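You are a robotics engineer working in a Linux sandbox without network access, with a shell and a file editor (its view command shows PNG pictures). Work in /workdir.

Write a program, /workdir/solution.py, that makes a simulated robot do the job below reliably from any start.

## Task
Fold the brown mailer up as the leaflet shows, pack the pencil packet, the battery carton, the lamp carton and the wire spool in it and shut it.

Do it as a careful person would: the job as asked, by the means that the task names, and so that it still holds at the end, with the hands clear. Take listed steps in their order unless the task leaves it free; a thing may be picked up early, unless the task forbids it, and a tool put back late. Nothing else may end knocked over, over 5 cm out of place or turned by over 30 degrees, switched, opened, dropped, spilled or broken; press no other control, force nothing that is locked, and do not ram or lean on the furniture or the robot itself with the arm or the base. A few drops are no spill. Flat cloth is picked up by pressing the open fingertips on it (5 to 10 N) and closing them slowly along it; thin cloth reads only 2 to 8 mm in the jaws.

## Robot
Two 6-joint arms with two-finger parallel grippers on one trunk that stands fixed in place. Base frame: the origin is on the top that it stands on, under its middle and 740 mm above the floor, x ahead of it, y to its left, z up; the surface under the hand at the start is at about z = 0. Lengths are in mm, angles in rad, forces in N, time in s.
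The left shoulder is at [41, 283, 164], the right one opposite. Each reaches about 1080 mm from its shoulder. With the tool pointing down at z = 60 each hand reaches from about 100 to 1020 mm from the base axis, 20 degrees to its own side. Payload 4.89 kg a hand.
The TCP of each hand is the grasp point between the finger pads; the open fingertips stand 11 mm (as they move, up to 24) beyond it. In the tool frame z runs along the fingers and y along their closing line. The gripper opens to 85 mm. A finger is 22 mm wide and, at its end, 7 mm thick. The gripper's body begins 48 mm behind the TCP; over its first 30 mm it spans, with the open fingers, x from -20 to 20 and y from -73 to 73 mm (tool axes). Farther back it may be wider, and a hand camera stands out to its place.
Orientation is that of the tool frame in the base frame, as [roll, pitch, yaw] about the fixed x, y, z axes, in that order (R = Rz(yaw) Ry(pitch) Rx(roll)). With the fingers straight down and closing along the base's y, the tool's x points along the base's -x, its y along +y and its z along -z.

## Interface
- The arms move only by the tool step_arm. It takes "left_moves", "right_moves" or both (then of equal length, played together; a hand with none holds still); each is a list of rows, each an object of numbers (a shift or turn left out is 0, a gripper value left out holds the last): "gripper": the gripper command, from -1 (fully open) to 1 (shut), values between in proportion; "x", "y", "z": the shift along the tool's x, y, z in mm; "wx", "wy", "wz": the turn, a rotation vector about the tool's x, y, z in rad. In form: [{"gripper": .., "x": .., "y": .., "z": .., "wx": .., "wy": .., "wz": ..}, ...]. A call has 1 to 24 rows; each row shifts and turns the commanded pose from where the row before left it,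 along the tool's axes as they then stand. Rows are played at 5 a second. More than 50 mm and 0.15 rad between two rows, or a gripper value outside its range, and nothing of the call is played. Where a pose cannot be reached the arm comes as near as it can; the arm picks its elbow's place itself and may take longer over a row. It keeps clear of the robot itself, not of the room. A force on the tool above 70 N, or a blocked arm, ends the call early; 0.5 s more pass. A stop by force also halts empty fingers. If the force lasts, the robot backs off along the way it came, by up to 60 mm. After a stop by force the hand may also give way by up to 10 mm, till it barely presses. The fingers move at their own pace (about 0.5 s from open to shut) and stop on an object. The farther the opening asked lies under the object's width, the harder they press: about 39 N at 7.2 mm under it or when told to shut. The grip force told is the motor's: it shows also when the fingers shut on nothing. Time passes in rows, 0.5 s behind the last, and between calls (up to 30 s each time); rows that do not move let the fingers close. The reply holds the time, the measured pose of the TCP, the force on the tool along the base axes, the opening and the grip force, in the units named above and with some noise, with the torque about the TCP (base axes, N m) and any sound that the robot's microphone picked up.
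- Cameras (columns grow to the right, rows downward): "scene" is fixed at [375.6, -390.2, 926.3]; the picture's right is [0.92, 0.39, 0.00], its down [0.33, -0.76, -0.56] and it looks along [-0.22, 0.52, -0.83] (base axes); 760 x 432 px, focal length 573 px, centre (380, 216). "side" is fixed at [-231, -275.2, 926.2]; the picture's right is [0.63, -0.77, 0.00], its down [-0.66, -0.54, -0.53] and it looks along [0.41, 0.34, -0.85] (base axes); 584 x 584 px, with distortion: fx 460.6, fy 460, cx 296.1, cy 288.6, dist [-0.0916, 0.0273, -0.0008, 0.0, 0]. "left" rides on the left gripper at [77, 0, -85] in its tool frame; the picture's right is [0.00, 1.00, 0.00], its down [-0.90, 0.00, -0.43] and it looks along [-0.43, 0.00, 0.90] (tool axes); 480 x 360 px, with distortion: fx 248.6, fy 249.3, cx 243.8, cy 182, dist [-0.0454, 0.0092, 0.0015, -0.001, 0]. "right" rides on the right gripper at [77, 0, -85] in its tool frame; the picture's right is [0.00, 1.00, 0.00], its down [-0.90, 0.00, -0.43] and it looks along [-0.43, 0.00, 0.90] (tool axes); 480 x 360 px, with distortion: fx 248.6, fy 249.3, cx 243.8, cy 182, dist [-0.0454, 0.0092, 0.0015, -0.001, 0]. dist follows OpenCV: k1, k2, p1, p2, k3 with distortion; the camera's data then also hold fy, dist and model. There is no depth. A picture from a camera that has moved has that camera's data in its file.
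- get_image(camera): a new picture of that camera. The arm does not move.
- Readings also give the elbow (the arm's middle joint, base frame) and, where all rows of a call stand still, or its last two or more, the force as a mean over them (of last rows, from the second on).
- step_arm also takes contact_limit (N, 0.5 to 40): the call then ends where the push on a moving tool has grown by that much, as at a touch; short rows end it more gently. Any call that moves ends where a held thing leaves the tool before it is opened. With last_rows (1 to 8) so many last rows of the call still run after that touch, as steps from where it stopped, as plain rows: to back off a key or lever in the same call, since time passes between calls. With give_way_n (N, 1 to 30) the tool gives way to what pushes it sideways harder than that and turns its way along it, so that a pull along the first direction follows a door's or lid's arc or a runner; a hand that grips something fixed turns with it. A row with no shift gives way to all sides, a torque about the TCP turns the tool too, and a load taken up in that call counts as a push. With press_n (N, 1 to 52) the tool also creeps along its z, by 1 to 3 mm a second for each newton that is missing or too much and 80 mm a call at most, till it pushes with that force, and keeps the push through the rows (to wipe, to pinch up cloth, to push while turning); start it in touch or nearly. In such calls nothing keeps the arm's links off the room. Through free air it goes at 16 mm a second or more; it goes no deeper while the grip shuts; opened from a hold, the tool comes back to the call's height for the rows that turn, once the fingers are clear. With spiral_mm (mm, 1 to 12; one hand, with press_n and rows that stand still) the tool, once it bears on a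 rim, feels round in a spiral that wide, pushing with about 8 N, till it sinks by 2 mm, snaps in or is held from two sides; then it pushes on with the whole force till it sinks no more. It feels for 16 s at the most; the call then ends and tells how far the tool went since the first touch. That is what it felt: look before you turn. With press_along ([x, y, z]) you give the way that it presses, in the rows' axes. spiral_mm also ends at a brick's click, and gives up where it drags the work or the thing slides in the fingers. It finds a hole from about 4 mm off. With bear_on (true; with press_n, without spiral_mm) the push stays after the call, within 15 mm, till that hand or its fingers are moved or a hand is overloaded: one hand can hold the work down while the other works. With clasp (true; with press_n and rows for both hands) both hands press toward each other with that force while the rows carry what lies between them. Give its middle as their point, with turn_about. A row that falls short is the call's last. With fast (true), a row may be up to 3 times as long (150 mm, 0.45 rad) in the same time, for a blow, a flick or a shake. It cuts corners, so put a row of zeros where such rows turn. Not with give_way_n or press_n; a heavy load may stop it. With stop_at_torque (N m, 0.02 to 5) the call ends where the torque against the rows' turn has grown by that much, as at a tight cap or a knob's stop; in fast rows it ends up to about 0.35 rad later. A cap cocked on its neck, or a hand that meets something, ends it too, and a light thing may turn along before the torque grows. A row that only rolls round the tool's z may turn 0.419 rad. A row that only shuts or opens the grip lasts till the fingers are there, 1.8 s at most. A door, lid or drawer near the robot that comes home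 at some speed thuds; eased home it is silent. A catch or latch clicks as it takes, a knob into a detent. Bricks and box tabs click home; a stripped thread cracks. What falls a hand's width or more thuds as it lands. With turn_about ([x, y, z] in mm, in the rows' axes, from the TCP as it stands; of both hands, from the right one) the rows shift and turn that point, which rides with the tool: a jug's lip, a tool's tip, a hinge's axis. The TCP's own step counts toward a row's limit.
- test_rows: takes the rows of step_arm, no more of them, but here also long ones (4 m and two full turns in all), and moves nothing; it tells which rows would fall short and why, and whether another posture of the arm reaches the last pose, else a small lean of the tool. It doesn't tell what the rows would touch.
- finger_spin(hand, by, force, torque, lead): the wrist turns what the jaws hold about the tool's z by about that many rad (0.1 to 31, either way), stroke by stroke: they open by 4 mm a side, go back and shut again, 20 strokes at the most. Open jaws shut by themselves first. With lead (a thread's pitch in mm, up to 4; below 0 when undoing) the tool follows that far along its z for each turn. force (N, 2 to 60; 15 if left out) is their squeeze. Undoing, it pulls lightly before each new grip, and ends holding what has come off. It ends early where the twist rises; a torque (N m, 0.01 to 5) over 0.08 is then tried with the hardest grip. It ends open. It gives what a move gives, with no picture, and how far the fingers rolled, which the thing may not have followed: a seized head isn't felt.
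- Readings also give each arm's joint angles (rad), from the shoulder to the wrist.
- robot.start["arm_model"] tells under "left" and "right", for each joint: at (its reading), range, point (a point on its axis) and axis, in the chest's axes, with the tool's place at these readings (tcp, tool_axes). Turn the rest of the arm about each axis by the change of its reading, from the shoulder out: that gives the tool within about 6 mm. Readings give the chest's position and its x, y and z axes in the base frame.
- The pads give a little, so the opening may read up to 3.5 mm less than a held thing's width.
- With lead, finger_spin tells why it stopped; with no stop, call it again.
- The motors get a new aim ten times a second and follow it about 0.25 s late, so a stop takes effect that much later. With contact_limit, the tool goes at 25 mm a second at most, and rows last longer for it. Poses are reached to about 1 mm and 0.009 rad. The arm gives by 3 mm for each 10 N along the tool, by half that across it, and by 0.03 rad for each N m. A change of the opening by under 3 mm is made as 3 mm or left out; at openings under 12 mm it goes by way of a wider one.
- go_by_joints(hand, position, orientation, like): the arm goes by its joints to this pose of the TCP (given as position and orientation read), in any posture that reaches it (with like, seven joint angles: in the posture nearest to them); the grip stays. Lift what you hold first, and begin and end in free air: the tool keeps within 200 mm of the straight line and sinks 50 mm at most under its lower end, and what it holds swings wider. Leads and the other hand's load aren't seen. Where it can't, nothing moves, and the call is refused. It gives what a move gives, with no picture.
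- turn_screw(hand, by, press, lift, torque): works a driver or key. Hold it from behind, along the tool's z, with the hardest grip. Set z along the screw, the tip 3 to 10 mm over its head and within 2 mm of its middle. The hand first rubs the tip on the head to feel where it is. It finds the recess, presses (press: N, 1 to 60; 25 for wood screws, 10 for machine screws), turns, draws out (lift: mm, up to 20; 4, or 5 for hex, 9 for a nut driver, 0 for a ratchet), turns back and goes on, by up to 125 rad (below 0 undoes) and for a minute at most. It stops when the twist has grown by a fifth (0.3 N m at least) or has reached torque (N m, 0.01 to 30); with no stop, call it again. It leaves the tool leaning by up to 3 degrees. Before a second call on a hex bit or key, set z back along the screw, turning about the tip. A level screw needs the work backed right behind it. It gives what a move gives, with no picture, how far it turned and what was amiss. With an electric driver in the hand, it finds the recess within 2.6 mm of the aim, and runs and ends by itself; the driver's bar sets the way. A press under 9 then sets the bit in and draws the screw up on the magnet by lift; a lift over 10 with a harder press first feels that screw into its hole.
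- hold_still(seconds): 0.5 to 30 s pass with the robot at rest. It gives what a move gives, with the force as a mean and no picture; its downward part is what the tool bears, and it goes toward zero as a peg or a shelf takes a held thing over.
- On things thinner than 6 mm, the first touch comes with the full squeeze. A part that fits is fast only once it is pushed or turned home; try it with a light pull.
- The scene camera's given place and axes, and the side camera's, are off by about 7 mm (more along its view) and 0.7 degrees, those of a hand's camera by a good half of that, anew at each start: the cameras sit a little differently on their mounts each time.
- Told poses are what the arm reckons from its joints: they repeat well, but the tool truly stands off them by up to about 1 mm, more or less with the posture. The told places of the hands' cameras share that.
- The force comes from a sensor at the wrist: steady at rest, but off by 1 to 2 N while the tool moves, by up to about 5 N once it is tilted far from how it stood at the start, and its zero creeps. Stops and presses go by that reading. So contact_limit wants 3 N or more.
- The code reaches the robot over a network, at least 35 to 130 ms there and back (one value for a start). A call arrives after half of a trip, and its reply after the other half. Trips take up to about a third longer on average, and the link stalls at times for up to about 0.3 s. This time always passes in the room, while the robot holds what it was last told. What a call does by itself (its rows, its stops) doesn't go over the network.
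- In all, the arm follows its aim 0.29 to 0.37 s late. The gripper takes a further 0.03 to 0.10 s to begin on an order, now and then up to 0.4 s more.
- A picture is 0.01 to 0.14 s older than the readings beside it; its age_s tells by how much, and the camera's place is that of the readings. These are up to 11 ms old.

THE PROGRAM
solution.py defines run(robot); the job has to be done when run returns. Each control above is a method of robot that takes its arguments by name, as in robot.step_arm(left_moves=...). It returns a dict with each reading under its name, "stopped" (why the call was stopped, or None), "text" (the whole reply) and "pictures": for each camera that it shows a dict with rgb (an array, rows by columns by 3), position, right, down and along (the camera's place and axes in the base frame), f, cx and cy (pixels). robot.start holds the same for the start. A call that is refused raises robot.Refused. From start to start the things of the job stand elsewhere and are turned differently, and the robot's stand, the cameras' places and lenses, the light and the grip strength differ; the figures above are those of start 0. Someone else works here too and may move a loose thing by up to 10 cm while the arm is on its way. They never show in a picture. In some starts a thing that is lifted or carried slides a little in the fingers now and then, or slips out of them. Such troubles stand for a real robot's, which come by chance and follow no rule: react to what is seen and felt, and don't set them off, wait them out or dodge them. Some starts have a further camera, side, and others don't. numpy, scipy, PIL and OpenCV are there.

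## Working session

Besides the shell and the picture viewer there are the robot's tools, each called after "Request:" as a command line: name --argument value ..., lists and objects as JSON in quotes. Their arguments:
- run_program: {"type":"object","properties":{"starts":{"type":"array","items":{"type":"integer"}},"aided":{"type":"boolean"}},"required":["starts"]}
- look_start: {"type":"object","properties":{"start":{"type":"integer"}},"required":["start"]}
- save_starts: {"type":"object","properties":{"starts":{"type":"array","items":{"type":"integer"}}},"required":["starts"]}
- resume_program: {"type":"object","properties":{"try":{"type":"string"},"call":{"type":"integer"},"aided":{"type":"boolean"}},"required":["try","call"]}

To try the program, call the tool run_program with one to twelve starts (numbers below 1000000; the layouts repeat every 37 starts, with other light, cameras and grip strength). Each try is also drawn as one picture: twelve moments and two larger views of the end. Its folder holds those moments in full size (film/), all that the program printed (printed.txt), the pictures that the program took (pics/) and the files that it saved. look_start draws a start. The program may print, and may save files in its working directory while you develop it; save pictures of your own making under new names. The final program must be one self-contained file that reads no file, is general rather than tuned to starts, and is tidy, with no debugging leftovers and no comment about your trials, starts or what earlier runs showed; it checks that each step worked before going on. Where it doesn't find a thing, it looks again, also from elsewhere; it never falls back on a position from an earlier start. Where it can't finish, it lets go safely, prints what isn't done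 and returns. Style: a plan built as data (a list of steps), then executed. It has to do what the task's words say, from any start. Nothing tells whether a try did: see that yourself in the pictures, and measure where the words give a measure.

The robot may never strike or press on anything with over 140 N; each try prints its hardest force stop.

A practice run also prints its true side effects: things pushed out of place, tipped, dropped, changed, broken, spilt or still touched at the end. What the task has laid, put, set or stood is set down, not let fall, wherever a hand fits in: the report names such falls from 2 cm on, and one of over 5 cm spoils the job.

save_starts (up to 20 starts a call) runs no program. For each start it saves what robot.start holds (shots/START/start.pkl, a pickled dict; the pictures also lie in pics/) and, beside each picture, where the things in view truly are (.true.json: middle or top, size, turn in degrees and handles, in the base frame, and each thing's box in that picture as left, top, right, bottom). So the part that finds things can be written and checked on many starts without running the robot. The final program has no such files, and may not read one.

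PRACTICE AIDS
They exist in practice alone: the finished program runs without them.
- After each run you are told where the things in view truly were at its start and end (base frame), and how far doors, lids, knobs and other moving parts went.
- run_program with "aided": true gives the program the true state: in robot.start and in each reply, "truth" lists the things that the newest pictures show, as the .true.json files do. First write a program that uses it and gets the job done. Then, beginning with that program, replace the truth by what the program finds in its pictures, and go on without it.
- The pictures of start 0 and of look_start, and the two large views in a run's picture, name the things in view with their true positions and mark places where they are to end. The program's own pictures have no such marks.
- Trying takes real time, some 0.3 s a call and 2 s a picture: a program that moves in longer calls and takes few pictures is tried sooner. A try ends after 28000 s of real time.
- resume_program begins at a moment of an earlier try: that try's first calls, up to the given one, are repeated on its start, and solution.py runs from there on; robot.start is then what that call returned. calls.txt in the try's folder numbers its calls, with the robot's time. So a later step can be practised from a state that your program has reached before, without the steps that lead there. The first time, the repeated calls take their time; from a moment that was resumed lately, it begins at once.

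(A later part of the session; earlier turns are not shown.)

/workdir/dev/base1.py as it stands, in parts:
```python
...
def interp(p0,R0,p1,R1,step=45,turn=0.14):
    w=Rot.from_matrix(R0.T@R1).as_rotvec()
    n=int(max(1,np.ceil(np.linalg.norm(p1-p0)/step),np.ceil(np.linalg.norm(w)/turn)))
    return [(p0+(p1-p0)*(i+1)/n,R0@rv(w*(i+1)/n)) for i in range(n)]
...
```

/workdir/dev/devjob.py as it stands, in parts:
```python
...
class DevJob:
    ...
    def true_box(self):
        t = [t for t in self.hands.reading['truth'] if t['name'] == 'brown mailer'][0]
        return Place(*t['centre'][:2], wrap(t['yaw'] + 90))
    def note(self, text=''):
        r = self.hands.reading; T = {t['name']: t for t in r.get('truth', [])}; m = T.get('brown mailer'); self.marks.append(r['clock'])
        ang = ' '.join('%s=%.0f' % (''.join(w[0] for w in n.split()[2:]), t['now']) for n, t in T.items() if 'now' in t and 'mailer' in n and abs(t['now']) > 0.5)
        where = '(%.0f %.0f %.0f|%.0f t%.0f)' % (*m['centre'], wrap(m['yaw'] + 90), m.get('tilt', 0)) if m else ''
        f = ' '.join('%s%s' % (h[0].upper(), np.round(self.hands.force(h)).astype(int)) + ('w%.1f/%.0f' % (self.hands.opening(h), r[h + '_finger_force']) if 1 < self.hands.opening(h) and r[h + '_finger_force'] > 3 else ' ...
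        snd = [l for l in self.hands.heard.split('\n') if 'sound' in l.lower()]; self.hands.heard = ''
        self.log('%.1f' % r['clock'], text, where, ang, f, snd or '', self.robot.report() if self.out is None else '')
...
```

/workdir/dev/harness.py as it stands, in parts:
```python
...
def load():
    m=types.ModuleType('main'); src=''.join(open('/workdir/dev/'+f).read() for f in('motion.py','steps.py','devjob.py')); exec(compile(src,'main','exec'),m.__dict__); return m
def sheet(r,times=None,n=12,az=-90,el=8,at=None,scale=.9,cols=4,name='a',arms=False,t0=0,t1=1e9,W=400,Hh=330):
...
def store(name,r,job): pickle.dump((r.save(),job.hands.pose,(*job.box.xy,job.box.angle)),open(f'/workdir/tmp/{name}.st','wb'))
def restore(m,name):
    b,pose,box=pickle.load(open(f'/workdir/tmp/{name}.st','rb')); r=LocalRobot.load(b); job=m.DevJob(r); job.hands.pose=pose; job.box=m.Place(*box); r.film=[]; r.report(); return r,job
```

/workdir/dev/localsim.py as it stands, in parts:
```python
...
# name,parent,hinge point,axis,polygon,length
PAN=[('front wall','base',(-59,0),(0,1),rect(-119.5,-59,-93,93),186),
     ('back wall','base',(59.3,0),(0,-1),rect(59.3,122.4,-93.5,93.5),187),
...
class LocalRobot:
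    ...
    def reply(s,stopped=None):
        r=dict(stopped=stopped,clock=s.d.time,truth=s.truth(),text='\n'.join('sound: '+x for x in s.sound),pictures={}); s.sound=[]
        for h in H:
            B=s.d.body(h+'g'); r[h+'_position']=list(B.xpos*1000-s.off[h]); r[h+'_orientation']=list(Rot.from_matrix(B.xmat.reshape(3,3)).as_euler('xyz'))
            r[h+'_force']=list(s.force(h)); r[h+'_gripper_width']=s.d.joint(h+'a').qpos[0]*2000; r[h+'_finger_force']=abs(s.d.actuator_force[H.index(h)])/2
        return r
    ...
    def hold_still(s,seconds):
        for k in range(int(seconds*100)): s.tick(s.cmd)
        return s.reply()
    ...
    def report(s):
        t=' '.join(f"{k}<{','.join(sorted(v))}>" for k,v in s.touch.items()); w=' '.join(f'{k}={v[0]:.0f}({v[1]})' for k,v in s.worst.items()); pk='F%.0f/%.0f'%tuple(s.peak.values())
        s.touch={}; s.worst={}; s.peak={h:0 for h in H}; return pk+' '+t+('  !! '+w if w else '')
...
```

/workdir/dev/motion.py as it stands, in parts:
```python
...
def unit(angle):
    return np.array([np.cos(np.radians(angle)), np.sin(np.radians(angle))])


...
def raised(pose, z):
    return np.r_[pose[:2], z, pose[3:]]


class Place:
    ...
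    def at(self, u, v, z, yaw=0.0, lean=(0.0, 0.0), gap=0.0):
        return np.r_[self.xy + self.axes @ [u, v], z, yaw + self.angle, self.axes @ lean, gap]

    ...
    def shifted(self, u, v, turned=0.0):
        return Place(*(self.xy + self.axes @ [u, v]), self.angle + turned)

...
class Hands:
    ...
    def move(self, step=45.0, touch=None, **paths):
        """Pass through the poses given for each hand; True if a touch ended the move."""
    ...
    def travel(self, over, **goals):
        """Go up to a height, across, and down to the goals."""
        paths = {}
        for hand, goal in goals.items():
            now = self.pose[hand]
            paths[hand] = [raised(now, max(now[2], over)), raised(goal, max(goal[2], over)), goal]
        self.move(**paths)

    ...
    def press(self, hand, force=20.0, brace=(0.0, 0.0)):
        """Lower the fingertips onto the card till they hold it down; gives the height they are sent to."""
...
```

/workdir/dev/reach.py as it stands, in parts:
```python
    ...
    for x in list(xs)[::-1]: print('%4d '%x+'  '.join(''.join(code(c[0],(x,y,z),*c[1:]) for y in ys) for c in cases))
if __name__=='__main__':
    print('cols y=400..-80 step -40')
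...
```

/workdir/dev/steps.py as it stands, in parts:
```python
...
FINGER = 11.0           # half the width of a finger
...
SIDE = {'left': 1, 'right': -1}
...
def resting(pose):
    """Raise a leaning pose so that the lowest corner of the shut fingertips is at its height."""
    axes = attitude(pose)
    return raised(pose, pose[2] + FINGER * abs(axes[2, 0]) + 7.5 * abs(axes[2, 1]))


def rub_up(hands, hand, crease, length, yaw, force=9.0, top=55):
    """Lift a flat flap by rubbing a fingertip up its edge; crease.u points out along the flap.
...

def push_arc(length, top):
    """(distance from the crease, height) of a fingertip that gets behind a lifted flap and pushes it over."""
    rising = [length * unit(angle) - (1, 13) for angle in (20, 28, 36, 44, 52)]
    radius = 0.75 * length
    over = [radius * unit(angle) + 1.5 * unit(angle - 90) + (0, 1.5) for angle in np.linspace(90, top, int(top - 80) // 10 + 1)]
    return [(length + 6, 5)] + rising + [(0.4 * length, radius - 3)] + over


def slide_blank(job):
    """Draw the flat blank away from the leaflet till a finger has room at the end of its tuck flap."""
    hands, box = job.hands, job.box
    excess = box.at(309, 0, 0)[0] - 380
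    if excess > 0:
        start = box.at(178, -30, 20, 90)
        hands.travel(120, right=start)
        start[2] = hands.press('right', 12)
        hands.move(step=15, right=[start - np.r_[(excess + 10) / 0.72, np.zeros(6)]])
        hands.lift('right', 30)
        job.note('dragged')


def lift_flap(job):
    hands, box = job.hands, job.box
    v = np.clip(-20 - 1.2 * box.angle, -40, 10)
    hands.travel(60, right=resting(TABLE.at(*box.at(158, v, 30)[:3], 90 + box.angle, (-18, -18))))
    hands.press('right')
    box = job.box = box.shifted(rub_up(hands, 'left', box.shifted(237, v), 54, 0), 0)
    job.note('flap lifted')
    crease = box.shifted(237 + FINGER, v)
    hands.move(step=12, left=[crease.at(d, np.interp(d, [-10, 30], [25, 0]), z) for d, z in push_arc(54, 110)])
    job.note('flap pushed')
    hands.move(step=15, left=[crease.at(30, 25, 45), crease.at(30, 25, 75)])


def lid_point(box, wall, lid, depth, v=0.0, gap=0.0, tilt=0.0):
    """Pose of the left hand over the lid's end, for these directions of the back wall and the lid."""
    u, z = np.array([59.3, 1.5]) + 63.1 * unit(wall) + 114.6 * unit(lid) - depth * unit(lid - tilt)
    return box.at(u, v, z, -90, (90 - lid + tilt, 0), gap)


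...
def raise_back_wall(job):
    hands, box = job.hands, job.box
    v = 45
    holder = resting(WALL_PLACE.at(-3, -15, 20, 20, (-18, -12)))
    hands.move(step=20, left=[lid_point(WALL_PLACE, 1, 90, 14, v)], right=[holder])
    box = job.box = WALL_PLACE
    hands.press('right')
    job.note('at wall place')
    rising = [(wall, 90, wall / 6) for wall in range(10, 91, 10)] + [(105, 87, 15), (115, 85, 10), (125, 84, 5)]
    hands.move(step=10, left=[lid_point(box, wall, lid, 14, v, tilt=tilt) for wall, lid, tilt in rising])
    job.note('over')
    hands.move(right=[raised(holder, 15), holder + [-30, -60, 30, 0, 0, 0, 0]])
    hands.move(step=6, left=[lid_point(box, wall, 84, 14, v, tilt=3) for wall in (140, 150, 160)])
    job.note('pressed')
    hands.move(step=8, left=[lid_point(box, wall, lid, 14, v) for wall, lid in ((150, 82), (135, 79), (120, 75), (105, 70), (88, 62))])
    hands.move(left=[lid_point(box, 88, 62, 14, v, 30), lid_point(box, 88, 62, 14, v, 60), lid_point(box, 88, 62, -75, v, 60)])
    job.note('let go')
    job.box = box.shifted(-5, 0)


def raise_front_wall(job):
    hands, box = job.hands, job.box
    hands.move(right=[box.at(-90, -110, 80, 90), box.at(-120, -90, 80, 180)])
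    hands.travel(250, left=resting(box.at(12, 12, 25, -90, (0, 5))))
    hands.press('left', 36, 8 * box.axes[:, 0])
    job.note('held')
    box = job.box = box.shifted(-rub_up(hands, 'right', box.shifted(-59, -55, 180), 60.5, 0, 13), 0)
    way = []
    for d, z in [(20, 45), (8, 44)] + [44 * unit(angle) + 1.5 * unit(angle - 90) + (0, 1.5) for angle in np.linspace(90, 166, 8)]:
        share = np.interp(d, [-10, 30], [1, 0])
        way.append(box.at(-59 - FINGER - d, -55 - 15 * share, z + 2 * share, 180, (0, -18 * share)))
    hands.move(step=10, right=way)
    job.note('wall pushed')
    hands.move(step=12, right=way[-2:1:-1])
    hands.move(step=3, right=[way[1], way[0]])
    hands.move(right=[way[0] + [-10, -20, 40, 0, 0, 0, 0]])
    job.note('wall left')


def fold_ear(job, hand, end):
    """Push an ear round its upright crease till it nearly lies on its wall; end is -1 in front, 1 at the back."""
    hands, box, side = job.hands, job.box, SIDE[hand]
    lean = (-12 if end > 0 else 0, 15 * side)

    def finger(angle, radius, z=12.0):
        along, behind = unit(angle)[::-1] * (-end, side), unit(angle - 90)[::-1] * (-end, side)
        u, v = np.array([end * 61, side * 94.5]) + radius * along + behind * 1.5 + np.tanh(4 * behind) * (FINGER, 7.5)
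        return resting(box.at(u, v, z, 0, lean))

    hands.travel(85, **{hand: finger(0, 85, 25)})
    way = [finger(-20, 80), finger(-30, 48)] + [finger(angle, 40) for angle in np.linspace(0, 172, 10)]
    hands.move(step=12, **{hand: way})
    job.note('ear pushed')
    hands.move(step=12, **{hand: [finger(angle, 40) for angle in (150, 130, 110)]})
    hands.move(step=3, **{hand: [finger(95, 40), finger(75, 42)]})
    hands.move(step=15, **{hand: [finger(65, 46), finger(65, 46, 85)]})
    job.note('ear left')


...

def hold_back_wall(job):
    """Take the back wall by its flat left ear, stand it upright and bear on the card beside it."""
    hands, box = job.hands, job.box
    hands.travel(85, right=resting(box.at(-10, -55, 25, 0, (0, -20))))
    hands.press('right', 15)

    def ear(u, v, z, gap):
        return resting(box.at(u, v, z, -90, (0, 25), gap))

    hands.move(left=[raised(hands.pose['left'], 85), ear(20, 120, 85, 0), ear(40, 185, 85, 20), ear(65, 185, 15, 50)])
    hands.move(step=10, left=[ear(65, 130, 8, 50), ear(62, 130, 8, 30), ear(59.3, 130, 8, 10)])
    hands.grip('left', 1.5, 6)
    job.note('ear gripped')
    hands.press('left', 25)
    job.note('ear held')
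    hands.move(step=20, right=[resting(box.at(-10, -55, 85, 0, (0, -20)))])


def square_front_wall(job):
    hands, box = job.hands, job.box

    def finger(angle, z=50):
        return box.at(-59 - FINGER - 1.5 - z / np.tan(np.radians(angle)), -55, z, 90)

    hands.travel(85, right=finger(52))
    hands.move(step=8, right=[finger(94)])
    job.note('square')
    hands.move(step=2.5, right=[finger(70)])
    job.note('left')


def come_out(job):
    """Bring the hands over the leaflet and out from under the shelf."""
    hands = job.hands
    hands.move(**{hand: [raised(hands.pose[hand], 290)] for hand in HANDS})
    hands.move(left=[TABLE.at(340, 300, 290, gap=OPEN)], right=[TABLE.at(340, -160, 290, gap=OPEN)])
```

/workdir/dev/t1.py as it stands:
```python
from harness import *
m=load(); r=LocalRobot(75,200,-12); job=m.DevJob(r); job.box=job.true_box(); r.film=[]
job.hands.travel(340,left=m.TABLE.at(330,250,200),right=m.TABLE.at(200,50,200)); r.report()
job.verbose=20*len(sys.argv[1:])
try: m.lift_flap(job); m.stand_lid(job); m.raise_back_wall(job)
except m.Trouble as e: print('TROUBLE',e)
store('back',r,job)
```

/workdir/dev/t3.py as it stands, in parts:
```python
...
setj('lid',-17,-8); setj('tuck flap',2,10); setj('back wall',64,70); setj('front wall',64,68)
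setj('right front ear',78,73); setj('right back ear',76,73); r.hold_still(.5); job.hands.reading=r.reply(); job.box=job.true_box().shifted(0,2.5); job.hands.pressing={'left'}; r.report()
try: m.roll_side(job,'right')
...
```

```bash
cd /workdir/dev
sed -i 's/np.linspace(90, 166, 8)/np.linspace(90, 156, 8)/' steps.py
cat > t4.py <<'E'
from harness import *
def setj(r,n,th,s,broken=True):
    i=list(r.J).index(n); r.d.qpos[r.adr[i]]=np.radians(th); r.m.qpos_spring[r.adr[i]]=np.radians(s); r.smax[i]=max(s,r.smax[i]); r.broken[i]=broken
if __name__=='__main__':
    m=load(); r=LocalRobot(250,196,-12); job=m.DevJob(r); job.box=job.true_box(); r.film=[]
    job.hands.travel(340,left=job.box.at(12,12,250,-90),right=job.box.at(-50,-200,150,0))
    for a in (('lid',-17,-8),('tuck flap',2,10),('back wall',64,72),('front wall',64,68),('right front ear',90,85),('right back ear',90,85)): setj(r,*a)
    r.hold_still(.5); job.hands.reading=r.reply(); job.box=job.true_box()
    job.hands.move(left=[m.resting(job.box.at(12,12,25,-90,(0,5)))]); job.hands.press('left',36); job.note('ears')
    store('ears',r,job)
    try: m.hold_back_wall(job); m.square_front_wall(job)
    except m.Trouble as e: print('TROUBLE',e); job.note()
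    store('square',r,job)
    sheet(r,job.marks[1:3],az=[168,-100],el=[10,10],scale=.9,at=[0,40,110],W=380,Hh=330,cols=2)
E
time python3 t4.py
```

```text
11.0 ears (250 196 1|-12 t0) fw=65 bw=64 l=-15 tf=8 rfe=88 rbe=88 L[ 0  2 35] R[0 0 0]  F41/0 base<lpad>  !! shelf=-23(r:w2)
TROUBLE the left fingers shut to 19 mm
23.2  (246 197 3|-15 t1) fw=81 bw=66 l=-14 tf=8 lbe=15 rfe=84 rbe=86 L[4 5 3]w19.2/39 R[-12  -2  16]  F38/35 base<lpad> right front ear<rfol> right back ear<rfol> left back ear<llnk,lpad>  !! arms=-9(rear-knuck)
real	0m5.465s
user	0m5.297s
sys	0m0.163s
```

```bash
cd /workdir/dev; cat > t5.py <<'E'
from t4 import *
m=load(); r,job=restore(m,'ears'); job.verbose=10
try: m.hold_back_wall(job); m.square_front_wall(job)
except m.Trouble as e: print('TROUBLE',e); job.note()
sheet(r,[job.marks[-6],job.marks[-3],job.marks[-1]],az=[168,90],el=[10,10],scale=.9,at=[0,40,110],W=380,Hh=300,cols=2)
E
python3 t5.py
```

```text
13.1    l[264.1 204.5  -6.8][ 0.2  0.7 10.5] w-2.8 r[228.8 144.3  27.6][-0. -0.  0.] w-2.8  (250 196 1|-12 t0) fw=66 bw=64 l=-15 tf=8 rfe=88 rbe=88 L[ 0  2 35] R[0 0 0]  F35/0 base<lpad>  !! arms=-6(rear-knuck)
14.4    l[264.1 204.5  -6.8][-1.9  0.7 10.5] w-2.8 r[228.8 144.3   3.6][ 2.6 -2.2  7. ] w-2.9  (245 197 1|-15 t0) fw=83 bw=64 l=-14 tf=8 rfe=85 rbe=88 L[-13   2  35] R[19 -7 24]  F38/35 base<lpad> right front ear<rfol> right back ear<rfol>  !! arms=-7(rear-knuck)
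15.5    l[264.1 204.5  -6.8][-1.4  0.6 10.5] w-2.8 r[233.5 142.6   6.8][-1.4 -0.4  3.7] w-2.9  (245 197 1|-15 t0) fw=83 bw=64 l=-14 tf=8 rfe=86 rbe=88 L[-10   1  35] R[-9  2 13]  F37/31 base<lpad> right front ear<rfol> right back ear<rfol>  !! arms=-9(rear-knuck)
16.4    l[264.1 204.5  -6.8][-1.3  0.6 10.5] w-2.8 r[231.4 143.    6. ][ 0.5 -1.   4.2] w-2.9  (245 197 1|-15 t0) fw=83 bw=64 l=-14 tf=8 rfe=85 rbe=87 L[-9  1 35] R[ 4 -2 15]  F36/16 base<lpad> right front ear<rfol> right back ear<rfol>  !! arms=-8(rear-knuck)
17.3    l[264.1 204.5  -6.8][-1.2  0.6 10.5] w-2.8 r[232.5 142.4   5.9][-0.6 -0.7  4.2] w-2.9  (245 197 1|-15 t0) fw=83 bw=64 l=-14 tf=8 rfe=85 rbe=87 L[-9  1 35] R[-3  0 15]  F36/15 base<lpad> right front ear<rfol> right back ear<rfol>  !! arms=-8(rear-knuck)
20.0    l[352.  363.4  19.6][-0.  0.  0.] w50.0 r[232.5 142.4   5.9][-0.7 -0.6  3.8] w-2.9  (245 197 1|-15 t0) fw=82 bw=64 l=-14 tf=8 rfe=85 rbe=87 L[0 0 0] R[-4  0 13]  F34/15 base<lpad> right front ear<rfol> right back ear<rfol>  !! arms=6(rear-knuck)
22.3    l[335.  310.8  12.6][0.8 1.3 1.3] w19.7 r[232.5 142.4   5.9][-2.  -1.2  5.1] w-2.8  (245 198 3|-15 t2) fw=81 bw=66 l=-14 tf=8 lbe=14 rfe=83 rbe=86 L[5 6 3]w19.7/39 R[-12  -2  17]  F9/21 right front ear<rfol> right back ear<rfol> left back ear<llnk,lpad>
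23.2    l[335.  310.8  12.6][0.7 1.  1.2] w19.2 r[232.5 142.4   5.9][-1.9 -1.1  4.7] w-2.8  (246 197 3|-15 t1) fw=81 bw=66 l=-14 tf=8 lbe=15 rfe=84 rbe=86 L[4 5 3]w19.2/39 R[-12  -2  16]  F9/21 right front ear<rfol> left back ear<llnk,lpad> right back ear<rfol>
TROUBLE the left fingers shut to 19 mm
23.2  (246 197 3|-15 t1) fw=81 bw=66 l=-14 tf=8 lbe=15 rfe=84 rbe=86 L[4 5 3]w19.2/39 R[-12  -2  16]  F0/0 
```

View /workdir/tmp/a.png

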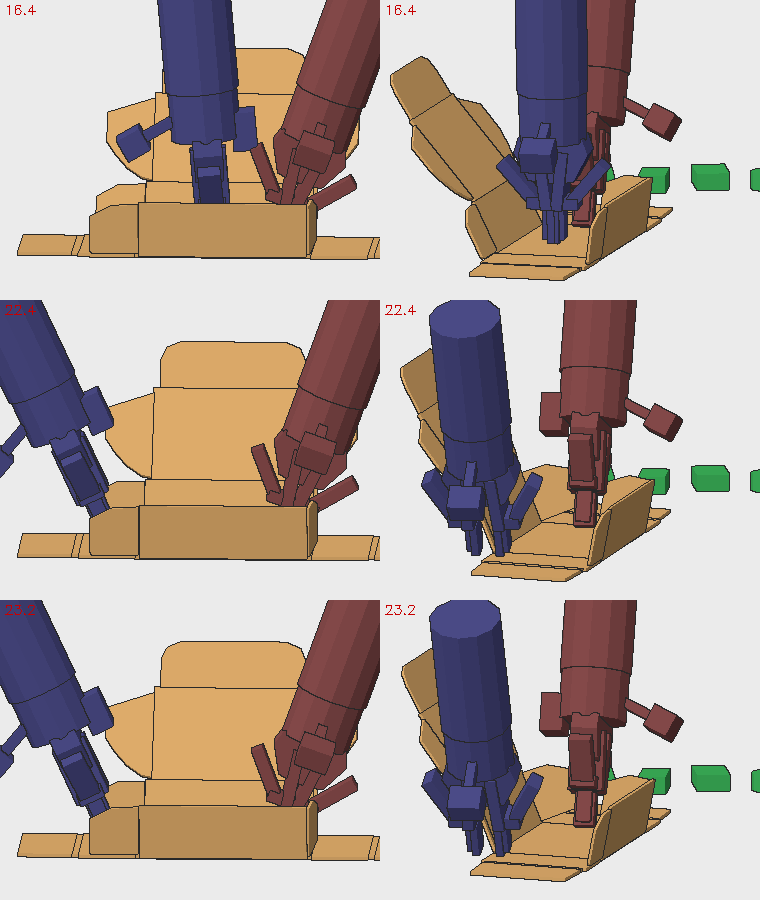

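```bash
cd /workdir/dev
python3 - <<'E'
s=open('steps.py').read()
a=s.index('def push_arc'); b=s.index('def slide_blank')
s=s[:a]+'''def push_over(length, top):
    """(distance from the crease, height) of a fingertip that slips behind a lifted flap and pushes it over."""
    radius = 0.73 * length
    arc = [radius * unit(angle) + 1.5 * unit(angle - 90) + (0, 1.5) for angle in np.linspace(90, top, int(top - 80) // 10 + 1)]
    return [(0.33 * length, radius + 1), (0.13 * length, radius)] + arc


'''+s[b:]
s=s.replace("np.interp(d, [-10, 30], [25, 0]), z) for d, z in push_arc(54, 110)]","np.interp(d, [-10, 30], [25, 0]), z) for d, z in push_over(54, 110)]")
s=s.replace("    for d, z in [(20, 45), (8, 44)] + [44 * unit(angle) + 1.5 * unit(angle - 90) + (0, 1.5) for angle in np.linspace(90, 156, 8)]:","    for d, z in push_over(60.5, 156):")
a=s.index('def hold_back_wall'); b=s.index('def square_front_wall')
s=s[:a]+s[b:]
a=s.index("    hands.move(step=6, left=[lid_point(box, wall, 84, 14, v, tilt=3)"); b=s.index("    job.box = box.shifted(-5, 0)")
s=s[:a]+'''    hands.move(step=6, left=[lid_point(box, wall, lid, 14, v, tilt=3) for wall, lid in ((140, 90), (152, 96), (165, 100))])
    job.note('pressed')
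    hands.move(step=8, left=[lid_point(box, wall, lid, 14, v) for wall, lid in ((150, 98), (135, 97), (120, 96), (105, 95), (90, 92))])
    job.note('back')
    hands.move(left=[lid_point(box, 88, 90, 14, v, 12), lid_point(box, 88, 90, 14, v, 40), lid_point(box, 88, 90, -75, v, 40)])
    job.note('let go')
'''+s[b:]
s=s.replace("holder + [-30, -60, 30, 0, 0, 0, 0]","holder + [-50, -90, 30, 0, 0, 0, 0]")
open('steps.py','w').write(s)
E
time python3 t1.py
```

```text
20.4 bite 1.5 shift -0.4 (75 200 2|-12 t0)  L[10 -2  0] R[-2  0 19]  F10/25 lid<rpad> table<lpad> tuck flap<lpad>  !! arms=11(cam-knuck)
22.1 rubbed (74 200 2|-12 t0) tf=25 L[10 -2  4] R[-3  0 19]  F12/19 lid<rpad> tuck flap<lpad>  !! arms=13(cam-knuck)
24.0 rubbed (74 200 2|-12 t0) tf=56 L[ 7 -1  8] R[-2  0 19]  F12/19 lid<rpad> tuck flap<lpad>  !! arms=24(cam-knuck)
24.0 flap lifted (74 200 2|-12 t0) tf=56 L[ 7 -1  8] R[-2  0 19]  F0/0 
26.3 flap pushed (72 197 2|-10 t0) tf=106 L[ 2 -2  1] R[-5  4 19]  F36/22 lid<rpad> tuck flap<lpad>  !! arms=8(cam-rear)
33.4 flap gripped 2.5 (75 203 2|-12 t0) l=1 tf=89 L[ 3 -2 -5]w2.5/39 R[-3  1 20]  F9/21 lid<rpad> tuck flap<lfol,llnk,lpad>  !! arms=18(cam-rear)
37.8 placed (116 203 2|-12 t0) l=2 tf=88 L[0 0 0]w2.5/39 R[0 0 0]  F5/19 lid<lpad,rpad> tuck flap<lfol,llnk,lpad>  !! pole=14(r:w2)
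43.3 lid up (113 203 2|-12 t0) bw=1 l=88 tf=1 low=-1 L[ 1  2 -3] R[-1 -3 17]  F6/19 tuck flap<lfol,llnk,lpad> back wall<rpad> lid<lpad>
45.2 slid down (113 203 1|-12 t0) l=86 tf=15 L[1 0 1] R[-1 -2 16]  F2/16 back wall<rpad> tuck flap<llnk,lpad> lid<lpad>
46.1 first (113 203 1|-12 t0) l=89 tf=1 L[-4  0  3]w2.7/39 R[ 0 -2 16]  F5/16 back wall<rpad> lid<lpad> tuck flap<llnk,lpad>
47.0 lid gripped 2.7 (113 203 1|-12 t0) l=89 tf=1 L[-4  0  3]w2.7/39 R[ 0 -1 16]  F5/16 back wall<rpad> lid<lpad> tuck flap<lpad>
54.4 at wall place (258 198 1|-12 t0) bw=1 l=89 L[-1  0  1]w2.6/39 R[ 2  1 22]  F5/24 back wall<rpad> lid<lpad> tuck flap<lpad> base<rpad>
59.3 over (258 198 1|-12 t0) bw=127 l=-45 tf=-4 L[ 4  0 -2]w3.3/39 R[ 0  1 21]  F11/22 base<rpad> lid<lpad> tuck flap<lpad>
64.1 pressed (251 199 1|-12 t0) bw=161 l=-64 lbe=-90 rbe=-90 L[-2  1 16]w2.6/39 R[0 0 0]  F60/20 base<rpad> lid<lpad> tuck flap<lpad>
67.8 back (275 194 3|-12 t1) fw=1 bw=105 l=-14 lbe=-71 rbe=-71 L[0 0 0]w2.6/39 R[0 0 0]  F16/0 lid<lpad> tuck flap<lpad>
69.3 let go (275 195 2|-12 t0) fw=1 bw=83 l=-38 tf=14 lbe=-71 rbe=-71 L[0 0 0] R[0 0 0]  F0/0 lid<lpad> tuck flap<llnk,lpad>
real	0m21.693s
user	0m21.502s
sys	0m0.123s
```

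```bash
cd /workdir/dev; python3 - <<'E'
s=open('steps.py').read()
a=s.index('ROLL = '); b=s.index('def come_out')
s=s[:a]+'''def square_walls(job):
    """Push the back wall, by the lid's wing, and the front wall upright and let them settle gently."""
    hands, box = job.hands, job.box

    def behind(u):
        return box.at(u, -120, 122, 90, (0, -10))

    def before(angle, z=45):
        return box.at(-59 - FINGER - 1.5 - z / np.tan(np.radians(angle)), -60, z, 180, (0, -10))

    hands.travel(175, right=behind(165))
    hands.move(step=10, right=[behind(35)])
    job.note('back square')
    hands.move(step=3, right=[behind(85)])
    job.note('back left')
    hands.move(right=[box.at(100, -170, 122, 90, (0, -10)), box.at(-60, -170, 100, 150, (0, -10)), raised(before(52), 90), before(52)])
    hands.move(step=8, right=[before(94)])
    job.note('front square')
    hands.move(step=2, right=[before(72)])
    job.note('front left')


# The fingertips' way while they roll a side over: the inner tip's distance outside the outer wall's crease,
# its height, the opening and the outward lean.
ROLL = [(100, 66, 0, 8), (80, 80, 0, 15), (55, 92, 0, 20), (28, 99, 5, 25), (0, 96, 45, 30), (-18, 87, 60, 33), (-30, 84, 54, 34), (-38, 82, 49, 34),
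        (-37, 72, 44, 27), (-35, 60, 39, 20), (-30, 49, 33, 12), (-23, 40, 25, 5), (-16, 33, 18, 0), (-11, 30, 13, 0)]


def roll_side(job, hand):
    hands, box, side = job.hands, job.box, SIDE[hand]
    shift = rub_up(hands, hand, box.shifted(0, side * 168.5, side * 90), 60, -180 * side)
    box = job.box = box.shifted(0, side * shift)
    job.note('side lifted %.1f' % shift)

    def finger(d, z, gap, lean):
        yaw = -side * np.interp(d, [55, 115], [0, 90])
        return box.at(-5, side * (98.2 + d + gap / 2 * unit(lean)[0]), z - gap / 2 * unit(lean)[1], yaw, (0, side * lean), gap)

    for point in ROLL:
        hands.move(step=10, **{hand: [finger(*point)]}); job.note(str(point))


'''+s[b:]
s=s.replace("lean = (-12 if end > 0 else 0, 15 * side)","lean = (-12, 25 * side) if end > 0 else (0, 15 * side)")
open('steps.py','w').write(s)
E
cat > t4.py <<'E'
from harness import *
def setj(r,n,th,s,broken=True):
    i=list(r.J).index(n); r.d.qpos[r.adr[i]]=np.radians(th); r.m.qpos_spring[r.adr[i]]=np.radians(s); r.smax[i]=max(s,r.smax[i]); r.broken[i]=broken
if __name__=='__main__':
    m=load(); r=LocalRobot(250,196,-12); job=m.DevJob(r); job.box=job.true_box(); r.film=[]
    job.hands.travel(340,left=job.box.at(12,12,250,-90),right=job.box.at(-90,-110,100,180))
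    for a in (('lid',-5,-8),('tuck flap',2,10),('back wall',80,75),('front wall',76,69)): setj(r,*a)
    r.hold_still(.5); job.hands.reading=r.reply(); job.box=job.true_box(); r.report()
    job.hands.move(left=[m.resting(job.box.at(12,12,25,-90,(0,5)))]); job.hands.press('left',36); job.note('front')
    try:
        m.fold_ear(job,'right',-1); m.fold_ear(job,'right',1); m.square_walls(job); store('square',r,job)
        m.roll_side(job,'right')
    except m.Trouble as e: print('TROUBLE',e); job.note()
    sheet(r,job.marks[-12:],az=168,el=5,scale=1.1,at=[0,-110,70],W=260,Hh=210,cols=4)
E
python3 t4.py
```

```text
13.7 front (250 196 1|-12 t0) fw=71 bw=78 l=-5 tf=9 L[ 0  2 35] R[0 0 0]  F41/0 base<lpad>
27.7 ear pushed (250 196 1|-12 t0) fw=69 bw=77 l=-5 tf=9 rfe=169 L[ 0  1 35] R[ 1 -1  0]  F35/2 base<lpad> right front ear<rbrk,rfol,rpad>  !! pole=6(r:cam) arms=9(rear-knuck)
34.4 ear left (250 196 1|-12 t0) fw=59 bw=77 l=-6 tf=9 rfe=79 L[ 0  1 35] R[0 0 0]  F35/15 base<lpad> right front ear<rbrk,rfol,rpad>  !! arms=9(rear-knuck)
43.1 ear pushed (250 196 1|-12 t0) fw=59 bw=65 l=-8 tf=9 rfe=79 rbe=163 rlw=-2 L[ 0  1 35] R[-1 -1  0]  F35/8 base<lpad> right lid wing<rcpl> right back ear<rbrk,rpad> lid<lcpl>  !! arms=-1(rear-knuck)
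49.8 ear left (250 196 1|-12 t0) fw=59 bw=65 l=-8 tf=9 rfe=79 rbe=92 rlw=-1 L[ 0  0 35] R[0 0 0]  F35/1 base<lpad> right back ear<rbrk,rpad>  !! arms=2(rear-knuck)
57.6 back square (250 196 1|-12 t0) fw=60 bw=75 l=13 tf=9 rfe=79 rbe=92 rlw=67 L[ 0  0 35] R[ 0 -1  0]  F35/2 base<lpad> right lid wing<rbrk,rpad> lid<lcpl>
61.7 back left (250 196 1|-12 t0) fw=60 bw=60 l=-6 tf=9 rfe=79 rbe=91 rlw=66 L[ 0  0 35] R[ 0 -1  0]  F35/1 base<lpad> right lid wing<rpad>
67.5 front square (250 196 1|-12 t0) fw=92 bw=61 l=-7 tf=9 rfe=79 rbe=91 rlw=31 L[ 1  0 35] R[-10   2   0]  F35/10 base<lpad> right lid wing<rpad> front wall<rpad>
70.0 front left (250 196 1|-12 t0) fw=79 bw=61 l=-7 tf=9 rfe=79 rbe=91 rlw=31 L[ 1  0 35] R[0 0 0]  F35/10 base<lpad> front wall<rpad>
79.7 bite 1.8 shift -0.0 (250 196 1|-12 t0) fw=78 bw=61 l=-7 tf=9 rfe=79 rbe=91 rlw=30 L[ 0  0 35] R[ -3 -12   0]  F35/12 base<lpad> table<rpad> right inner wall<rpad>  !! arms=23(w2-knuck)
81.4 rubbed (250 197 1|-12 t0) fw=78 bw=61 l=-7 tf=9 rfe=79 rbe=91 rlw=30 rwt=11 riw=13 L[ 1  4 35] R[ -3 -12   4]  F35/20 base<lpad> right inner wall<rpad>
83.3 rubbed (250 197 1|-12 t0) fw=78 bw=61 l=-7 tf=9 rfe=79 rbe=91 rlw=30 rwt=5 riw=51 L[ 1  4 35] R[ 0 -1  1]  F35/14 base<lpad> right inner wall<rpad>
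83.3 side lifted -0.0 (250 197 1|-12 t0) fw=78 bw=61 l=-7 tf=9 rfe=79 rbe=91 rlw=30 rwt=5 riw=51 L[ 1  4 35] R[ 0 -1  1]  F0/0 
85.0 (100, 66, 0, 8) (250 197 1|-12 t0) fw=78 bw=61 l=-8 tf=9 rfe=79 rbe=91 rlw=30 row=10 rwt=7 riw=55 L[ 1  4 35] R[0 0 0]  F35/2 base<lpad> right inner wall<rpad>
87.1 (80, 80, 0, 15) (250 197 1|-12 t0) fw=78 bw=61 l=-8 tf=9 rfe=79 rbe=91 rlw=30 rwt=-1 riw=25 L[ 1  3 35] R[0 0 0]  F35/1 base<lpad> right inner wall<rpad>
89.4 (55, 92, 0, 20) (250 197 1|-12 t0) fw=78 bw=61 l=-8 tf=9 rfe=79 rbe=91 rlw=30 rwt=-1 riw=25 L[ 1  3 35] R[0 0 0]  F35/0 base<lpad>
90.7 (28, 99, 5, 25) (250 197 1|-12 t0) fw=78 bw=61 l=-8 tf=9 rfe=79 rbe=91 rlw=30 rwt=-1 riw=25 L[ 1  2 35] R[0 0 0]  F35/0 base<lpad>
91.8 (0, 96, 45, 30) (250 197 1|-12 t0) fw=78 bw=61 l=-8 tf=9 rfe=79 rbe=91 rlw=30 rwt=-1 riw=25 L[ 1  2 35] R[0 0 0]  F35/0 base<lpad>
92.9 (-18, 87, 60, 33) (250 197 1|-12 t0) fw=78 bw=61 l=-8 tf=9 rfe=79 rbe=91 rlw=30 rwt=-1 riw=25 L[ 1  2 35] R[0 0 0]  F35/0 base<lpad>
94.0 (-30, 84, 54, 34) (250 197 1|-12 t0) fw=78 bw=61 l=-8 tf=9 rfe=79 rbe=91 rlw=30 rwt=-1 riw=25 L[ 1  2 35] R[0 0 0]  F35/0 base<lpad>
95.1 (-38, 82, 49, 34) (250 197 1|-12 t0) fw=78 bw=61 l=-8 tf=9 rfe=79 rbe=91 rlw=30 rwt=-1 riw=25 L[ 1  2 35] R[0 0 0]  F35/0 base<lpad>
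96.2 (-37, 72, 44, 27) (250 197 1|-12 t0) fw=77 bw=61 l=-8 tf=9 rfe=79 rbe=91 rlw=30 rwt=-1 riw=24 L[ 1  2 35] R[0 0 0]  F35/0 base<lpad> right front ear<rpad>
97.3 (-35, 60, 39, 20) (250 197 1|-12 t0) fw=77 bw=61 l=-8 tf=9 rfe=79 rbe=91 rlw=30 rwt=-1 riw=24 L[ 0  2 35] R[ 3 -1  4]  F35/5 base<lpad> right front ear<rpad>  !! arms=20(rear-knuck)
98.4 (-30, 49, 33, 12) (250 197 1|-12 t0) fw=78 bw=61 l=-8 tf=9 rfe=77 rbe=91 rlw=30 rwt=-1 riw=24 L[ 0  2 35] R[ 8 -4  9]  F35/13 base<lpad> right front ear<rpad>  !! arms=7(rear-knuck)
99.5 (-23, 40, 25, 5) (250 197 1|-12 t0) fw=80 bw=61 l=-8 tf=9 rfe=77 rbe=91 rlw=30 rwt=-1 riw=24 L[-2  2 35] R[13 -6 12]  F35/20 base<lpad> right front ear<rpad>  !! arms=-3(rear-knuck)
100.4 (-16, 33, 18, 0) (248 197 1|-13 t0) fw=84 bw=61 l=-8 tf=9 rfe=76 rbe=91 rlw=30 rwt=-1 riw=24 L[-8  3 35] R[15 -7 12]  F36/22 base<lpad> right front ear<rpad>  !! arms=-8(rear-knuck)
101.3 (-11, 30, 13, 0) (248 197 1|-13 t0) fw=87 bw=61 l=-8 tf=9 rfe=76 rbe=91 rlw=30 rwt=-1 riw=24 L[-11   4  35] R[15 -7 11]  F37/22 base<lpad> right front ear<rpad>  !! arms=-6(rear-knuck)
```

```bash
cd /workdir/dev; python3 - <<'E'
s=open('steps.py').read()
a=s.index("# The fingertips' way while"); b=s.index('def come_out')
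s=s[:a]+'''def hold_floor(job, hand):
    """Stand the shut fingers on the floor of the box, on their own side, and press."""
    hands = job.hands
    hands.travel(25, **{hand: job.box.at(-10, 55 * SIDE[hand], 25)})
    hands.press(hand, 30)


def roll_side(job, hand):
    hands, box, side = job.hands, job.box, SIDE[hand]
    shift = rub_up(hands, hand, box.shifted(0, side * 168.5, side * 90), 60, -180 * side)
    box = job.box = box.shifted(0, side * shift)
    job.note('side lifted %.1f' % shift)

    def finger(outer, inner, reach, lean, gap=None, yaw=0):
        """Pose with the inner fingertip on the inner wall, so far from its crease, for these directions of both walls."""
        point = 62.8 * unit(outer) + 7.5 * unit(outer + 12) + reach * unit(inner) + 1.5 * unit(inner - 90) + (0, 1.5)
        point += np.interp(inner, [140, 165], [np.interp(yaw, [0, 45], [7.5, FINGER]), 0]) * unit(-lean)
        gap = (1.5 - point[0]) / unit(lean)[0] if gap is None else gap
        d, z = point + gap / 2 * unit(-lean)
        return box.at(-5, side * (98.2 + d), z, -side * yaw, (0, side * lean), gap)

    rising = [(4, 66, 48, 14, 0, 90), (8, 70, 36, 24, 0, 90), (12, 74, 26, 28, 0, 90), (25, 87, 25, 28, 0, 70), (40, 102, 25, 28, 0, 35),
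              (55, 117, 27, 28, 0), (70, 136, 31, 28, 40), (82, 154, 33, 28, 42)]
    sinking = [(90, 170, 33, 27), (90, 190, 34, 20), (90, 210, 35, 13), (90, 228, 36, 7), (90, 243, 38, 2), (90, 252, 40, 0, 15), (90, 258, 42, 0, 11)]
    for point in rising + sinking:
        hands.move(step=10, **{hand: [finger(*point)]}); job.note(str(point))


'''+s[b:]
open('steps.py','w').write(s)
s=open('t4.py').read()
s=s.replace("job.note('front')","job.note('front'); m.hold_floor(job,'left')")
open('t4.py','w').write(s)
E
python3 t4.py | cut -c1-220
```

```text
13.7 front (250 196 1|-12 t0) fw=71 bw=78 l=-5 tf=9 L[ 0  2 35] R[0 0 0]  F41/0 base<lpad>
34.9 ear pushed (250 196 1|-12 t0) fw=69 bw=77 l=-6 tf=9 rfe=169 L[ 0  0 29] R[ 1 -1  0]  F34/2 base<lpad> right front ear<rbrk,rfol,rpad>  !! pole=6(r:cam) arms=22(knuck-knuck)
41.6 ear left (250 196 1|-12 t0) fw=59 bw=77 l=-6 tf=9 rfe=79 L[ 0  0 29] R[0 0 0]  F29/15 base<lpad> right front ear<rbrk,rfol,rpad>  !! arms=22(knuck-knuck)
50.3 ear pushed (251 196 1|-11 t0) fw=59 bw=69 l=-8 tf=9 rfe=79 rbe=162 rlw=-2 L[ 2  2 29] R[-1 -1  0]  F30/12 base<lpad> right lid wing<rcpl> right back ear<rbrk,rpad>
57.0 ear left (251 196 1|-11 t0) fw=60 bw=69 l=-8 tf=9 rfe=79 rbe=91 rlw=-1 L[ 2  2 29] R[0 0 0]  F29/1 base<lpad> right back ear<rbrk,rpad>
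64.8 back square (251 196 1|-11 t0) fw=60 bw=92 l=4 tf=6 rfe=79 rbe=91 rlw=49 L[ 1  1 29] R[1 0 0]  F29/3 base<lpad> right lid wing<rbrk> tuck flap<lwri> lid<lrea>
68.9 back left (251 196 1|-11 t0) fw=60 bw=83 l=1 tf=6 rfe=79 rbe=91 rlw=21 L[ 1  1 29] R[0 0 0]  F29/1 base<lpad> lid<lrea> right lid wing<rbrk>
74.7 front square (251 196 1|-11 t0) fw=92 bw=83 l=1 tf=6 rfe=79 rbe=91 rlw=21 L[ 1  1 29] R[-2  1  0]  F29/2 base<lpad> front wall<rpad>
77.2 front left (251 196 1|-11 t0) fw=79 bw=83 l=1 tf=6 rfe=79 rbe=91 rlw=21 L[ 1  1 29] R[0 0 0]  F29/2 base<lpad> front wall<rpad>
86.9 bite 1.9 shift -0.3 (251 196 1|-11 t0) fw=78 bw=82 tf=6 rfe=79 rbe=91 rlw=20 L[ 0  1 29] R[ -3 -13   0]  F29/13 base<lpad> table<rpad> right inner wall<rpad>
88.6 rubbed (251 197 1|-11 t0) fw=78 bw=82 tf=6 rfe=79 rbe=91 rlw=20 rwt=10 riw=14 L[ 1  5 29] R[ -3 -13   4]  F30/19 base<lpad> right inner wall<rpad>
90.5 rubbed (251 197 1|-11 t0) fw=78 bw=82 tf=6 rfe=79 rbe=91 rlw=20 rwt=5 riw=51 L[ 1  5 29] R[ 0 -1  1]  F30/14 base<lpad> right inner wall<rpad>
90.5 side lifted -0.3 (251 197 1|-11 t0) fw=78 bw=82 tf=6 rfe=79 rbe=91 rlw=20 rwt=5 riw=51 L[ 1  5 29] R[ 0 -1  1]  F0/0 
91.8 (4, 66, 48, 14, 0, 90) (251 197 1|-11 t0) fw=78 bw=82 tf=6 rfe=79 rbe=91 rlw=20 row=2 rwt=7 riw=60 L[ 1  5 29] R[ 0 -1  0]  F30/2 base<lpad> right inner wall<rpad>
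92.9 (8, 70, 36, 24, 0, 90) (251 197 1|-11 t0) fw=78 bw=82 tf=6 rfe=79 rbe=91 rlw=20 row=3 rwt=7 riw=63 L[ 1  5 29] R[ 0 -1  0]  F30/1 base<lpad> right inner wall<rpad>
93.8 (12, 74, 26, 28, 0, 90) (251 197 1|-11 t0) fw=78 bw=82 tf=6 rfe=79 rbe=91 rlw=20 row=3 rwt=7 riw=71 L[ 1  4 29] R[ 0 -1  1]  F30/1 base<lpad> right inner wall<rpad>
95.3 (25, 87, 25, 28, 0, 70) (251 197 1|-11 t0) fw=78 bw=82 tf=6 rfe=80 rbe=91 rlw=20 row=13 rwt=9 riw=74 L[ 1  4 29] R[-1 -1  0]  F30/1 base<lpad> right inner wall<rpad>
97.4 (40, 102, 25, 28, 0, 35) (251 197 1|-11 t0) fw=78 bw=82 tf=6 rfe=80 rbe=90 rlw=20 row=13 rwt=10 riw=88 L[ 1  4 29] R[ 0 -1  0]  F30/1 base<lpad> right inner wall<rpad>
99.5 (55, 117, 27, 28, 0) (251 197 1|-11 t0) fw=78 bw=82 tf=7 rfe=80 rbe=90 rlw=20 rwt=-1 riw=42 L[ 1  3 29] R[0 0 0]  F30/1 base<lpad> right inner wall<rpad>
100.4 (70, 136, 31, 28, 40) (251 197 1|-11 t0) fw=78 bw=82 tf=7 rfe=80 rbe=90 rlw=20 rwt=-1 riw=42 L[ 1  3 29] R[0 0 0]  F30/0 base<lpad>
101.7 (82, 154, 33, 28, 42) (251 197 1|-11 t0) fw=78 bw=82 tf=7 rfe=80 rbe=90 rlw=20 rwt=-1 riw=42 L[ 1  3 29] R[0 0 0]  F29/0 base<lpad>
102.8 (90, 170, 33, 27) (251 197 1|-11 t0) fw=77 bw=82 tf=7 rfe=80 rbe=90 rlw=20 rwt=-1 riw=42 L[ 1  3 29] R[0 0 0]  F29/0 base<lpad>
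103.9 (90, 190, 34, 20) (251 197 1|-11 t0) fw=79 bw=82 tf=7 rfe=78 rbe=90 rlw=20 rwt=-1 riw=42 L[ 1  3 29] R[ 7 -4 10]  F29/13 base<lpad> right front ear<rpad>
105.0 (90, 210, 35, 13) (249 197 1|-12 t0) fw=84 bw=81 tf=7 rfe=78 rbe=90 rlw=20 rwt=-1 riw=42 L[-5  1 29] R[12 -6 15]  F30/22 base<lpad> right front ear<rpad>
106.1 (90, 228, 36, 7) (247 197 1|-14 t0) fw=91 bw=81 l=-1 tf=7 rfe=78 rbe=90 rlw=20 rwt=-1 riw=42 L[-10   2  29] R[12 -5 12]  F31/21 base<lpad> right front ear<rpad>
107.0 (90, 243, 38, 2) (246 197 1|-14 t0) fw=92 bw=81 l=-1 tf=7 rfe=80 rbe=90 rlw=20 riw=42 L[-10   2  29] R[13  0 23]  F31/27 base<lpad> right front ear<rpad>
107.9 (90, 252, 40, 0, 15) (246 197 1|-14 t0) fw=92 bw=81 l=-1 tf=7 rfe=81 rbe=90 rlw=20 riw=42 L[-10   2  29] R[15 -3 34]  F31/37 base<lpad> right front ear<rpad>  !! arms=24(knuck-knuck)
108.8 (90, 258, 42, 0, 11) (246 197 1|-14 t0) fw=92 bw=81 l=-1 tf=7 rfe=81 rbe=90 rlw=20 riw=42 L[-9  2 29] R[16 -4 44]  F31/47 base<lpad> right front ear<rpad>  !! arms=23(knuck-knuck)
```

```bash
cd /workdir/dev; cat > t5.py <<'E'
from t4 import *
m=load(); r,job=restore(m,'square')
try: m.roll_side(job,'right')
except m.Trouble as e: print('TROUBLE',e); job.note()
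sheet(r,job.marks[3:11],az=168,el=1,scale=1.5,at=[-35,-160,55],W=260,Hh=210,cols=4)
E
python3 t5.py >/dev/null
```

```text
(no output)
```

View /workdir/tmp/a.png

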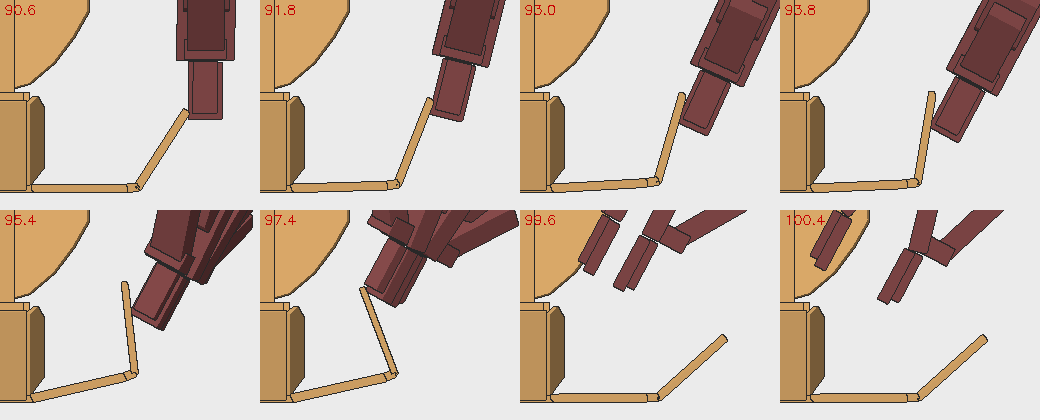

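```bash
cd /workdir/dev; python3 - <<'E'
s=open('steps.py').read()
a=s.index("    rising = [(4, 66"); b=s.index('    sinking = ')
s=s[:a]+'''    rising = [(0, 60, 48, 18, 0, 90), (0, 64, 36, 28, 0, 90), (0, 66, 22, 31, 0, 90), (15, 81, 22, 30, 0, 90), (30, 96, 22, 28, 0, 90), (42, 108, 22, 28, 0, 45),
              (55, 121, 24, 28, 0), (70, 138, 29, 28, 40), (82, 154, 33, 28, 42)]
'''+s[b:]
open('steps.py','w').write(s)
E
sed -i 's/job.marks\[3:11\].*/job.marks[6:22],az=168,el=1,scale=1.3,at=[-35,-130,60],W=260,Hh=190,cols=4)/' t5.py; python3 t5.py | cut -c1-200 | sed 's/fw=.*rlw=[0-9]*//'
```

```text
86.9 bite 1.9 shift -0.3 (251 196 1|-11 t0)  L[ 0  1 29] R[ -3 -13   0]  F29/13 base<lpad> table<rpad> right inner wall<rpad>
88.6 rubbed (251 197 1|-11 t0)  rwt=10 riw=14 L[ 1  5 29] R[ -3 -13   4]  F30/19 base<lpad> right inner wall<rpad>
90.5 rubbed (251 197 1|-11 t0)  rwt=5 riw=51 L[ 1  5 29] R[ 0 -1  1]  F30/14 base<lpad> right inner wall<rpad>
90.5 side lifted -0.3 (251 197 1|-11 t0)  rwt=5 riw=51 L[ 1  5 29] R[ 0 -1  1]  F0/0 
92.0 (0, 60, 48, 18, 0, 90) (251 197 1|-11 t0)  row=2 rwt=6 riw=53 L[ 1  5 29] R[ 0 -1  0]  F30/2 base<lpad> right inner wall<rpad>
93.1 (0, 64, 36, 28, 0, 90) (251 197 1|-11 t0)  row=4 rwt=6 riw=50 L[ 1  5 29] R[ 0 -1  0]  F30/1 base<lpad> right inner wall<rpad>
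94.2 (0, 66, 22, 31, 0, 90) (251 197 1|-11 t0)  row=3 rwt=6 riw=50 L[ 1  4 29] R[-1 -4  1]  F30/4 base<lpad> right inner wall<rlnk,rpad>
95.5 (15, 81, 22, 30, 0, 90) (251 197 1|-11 t0)  row=18 rwt=7 riw=52 L[ 1  4 29] R[-1 -1  0]  F30/10 base<lpad> right inner wall<rlnk,rpad>
96.8 (30, 96, 22, 28, 0, 90) (251 197 1|-11 t0)  row=33 rwt=7 riw=51 L[ 1  4 29] R[-1 -1  0]  F30/2 base<lpad> right inner wall<rpad>
99.3 (42, 108, 22, 28, 0, 45) (251 197 1|-11 t0)  row=50 rwt=3 riw=40 L[ 1  4 29] R[-1 -1  0]  F30/2 base<lpad> right inner wall<rpad>
101.8 (55, 121, 24, 28, 0) (251 197 1|-11 t0)  row=64 rwt=3 riw=36 L[ 1  3 29] R[0 0 0]  F30/1 base<lpad> right inner wall<rbrk,rpad>
102.7 (70, 138, 29, 28, 40) (251 197 1|-11 t0)  row=80 rwt=4 riw=36 L[ 1  3 29] R[ 0 -1  1]  F29/1 base<lpad> right inner wall<rbrk,rpad>
104.0 (82, 154, 33, 28, 42) (251 197 1|-11 t0)  row=91 rwt=8 riw=46 L[ 1  3 29] R[ 0 -1  0]  F29/1 base<lpad> right inner wall<rpad>
105.1 (90, 170, 33, 27) (251 197 1|-11 t0)  row=91 rwt=10 riw=68 L[ 1  3 29] R[ 0 -1  1]  F29/2 base<lpad> right inner wall<rpad>
106.2 (90, 190, 34, 20) (251 197 1|-11 t0)  row=91 rwt=11 riw=88 L[ 1  3 29] R[ 0 -1  2]  F29/2 base<lpad> right inner wall<rpad>
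107.3 (90, 210, 35, 13) (251 197 1|-11 t0)  row=91 rwt=11 riw=108 L[ 1  3 29] R[0 0 2]  F29/2 base<lpad> right inner wall<rpad>
108.4 (90, 228, 36, 7) (251 197 1|-11 t0)  row=90 rwt=12 riw=126 L[ 1  2 29] R[0 0 2]  F29/4 base<lpad> right outer wall<rpad> right inner wall<rpad>
109.3 (90, 243, 38, 2) (251 197 1|-11 t0)  row=89 rwt=38 riw=119 L[ 1  2 29] R[ 0 -1  2]  F29/10 base<lpad> right outer wall<rpad> right inner wall<rpad>
110.2 (90, 252, 40, 0, 15) (251 197 1|-11 t0)  row=90 rwt=48 riw=120 L[ 1  2 29] R[-1 -5  6]w15.8/4  F29/11 base<lpad> right outer wall<rpad> right inner wall
111.1 (90, 258, 42, 0, 11) (251 197 1|-11 t0)  row=90 rwt=52 riw=122 L[ 1  3 29] R[-1 -6  9]w12.2/6  F29/15 base<lpad> right outer wall<rpad> right inner wall
```

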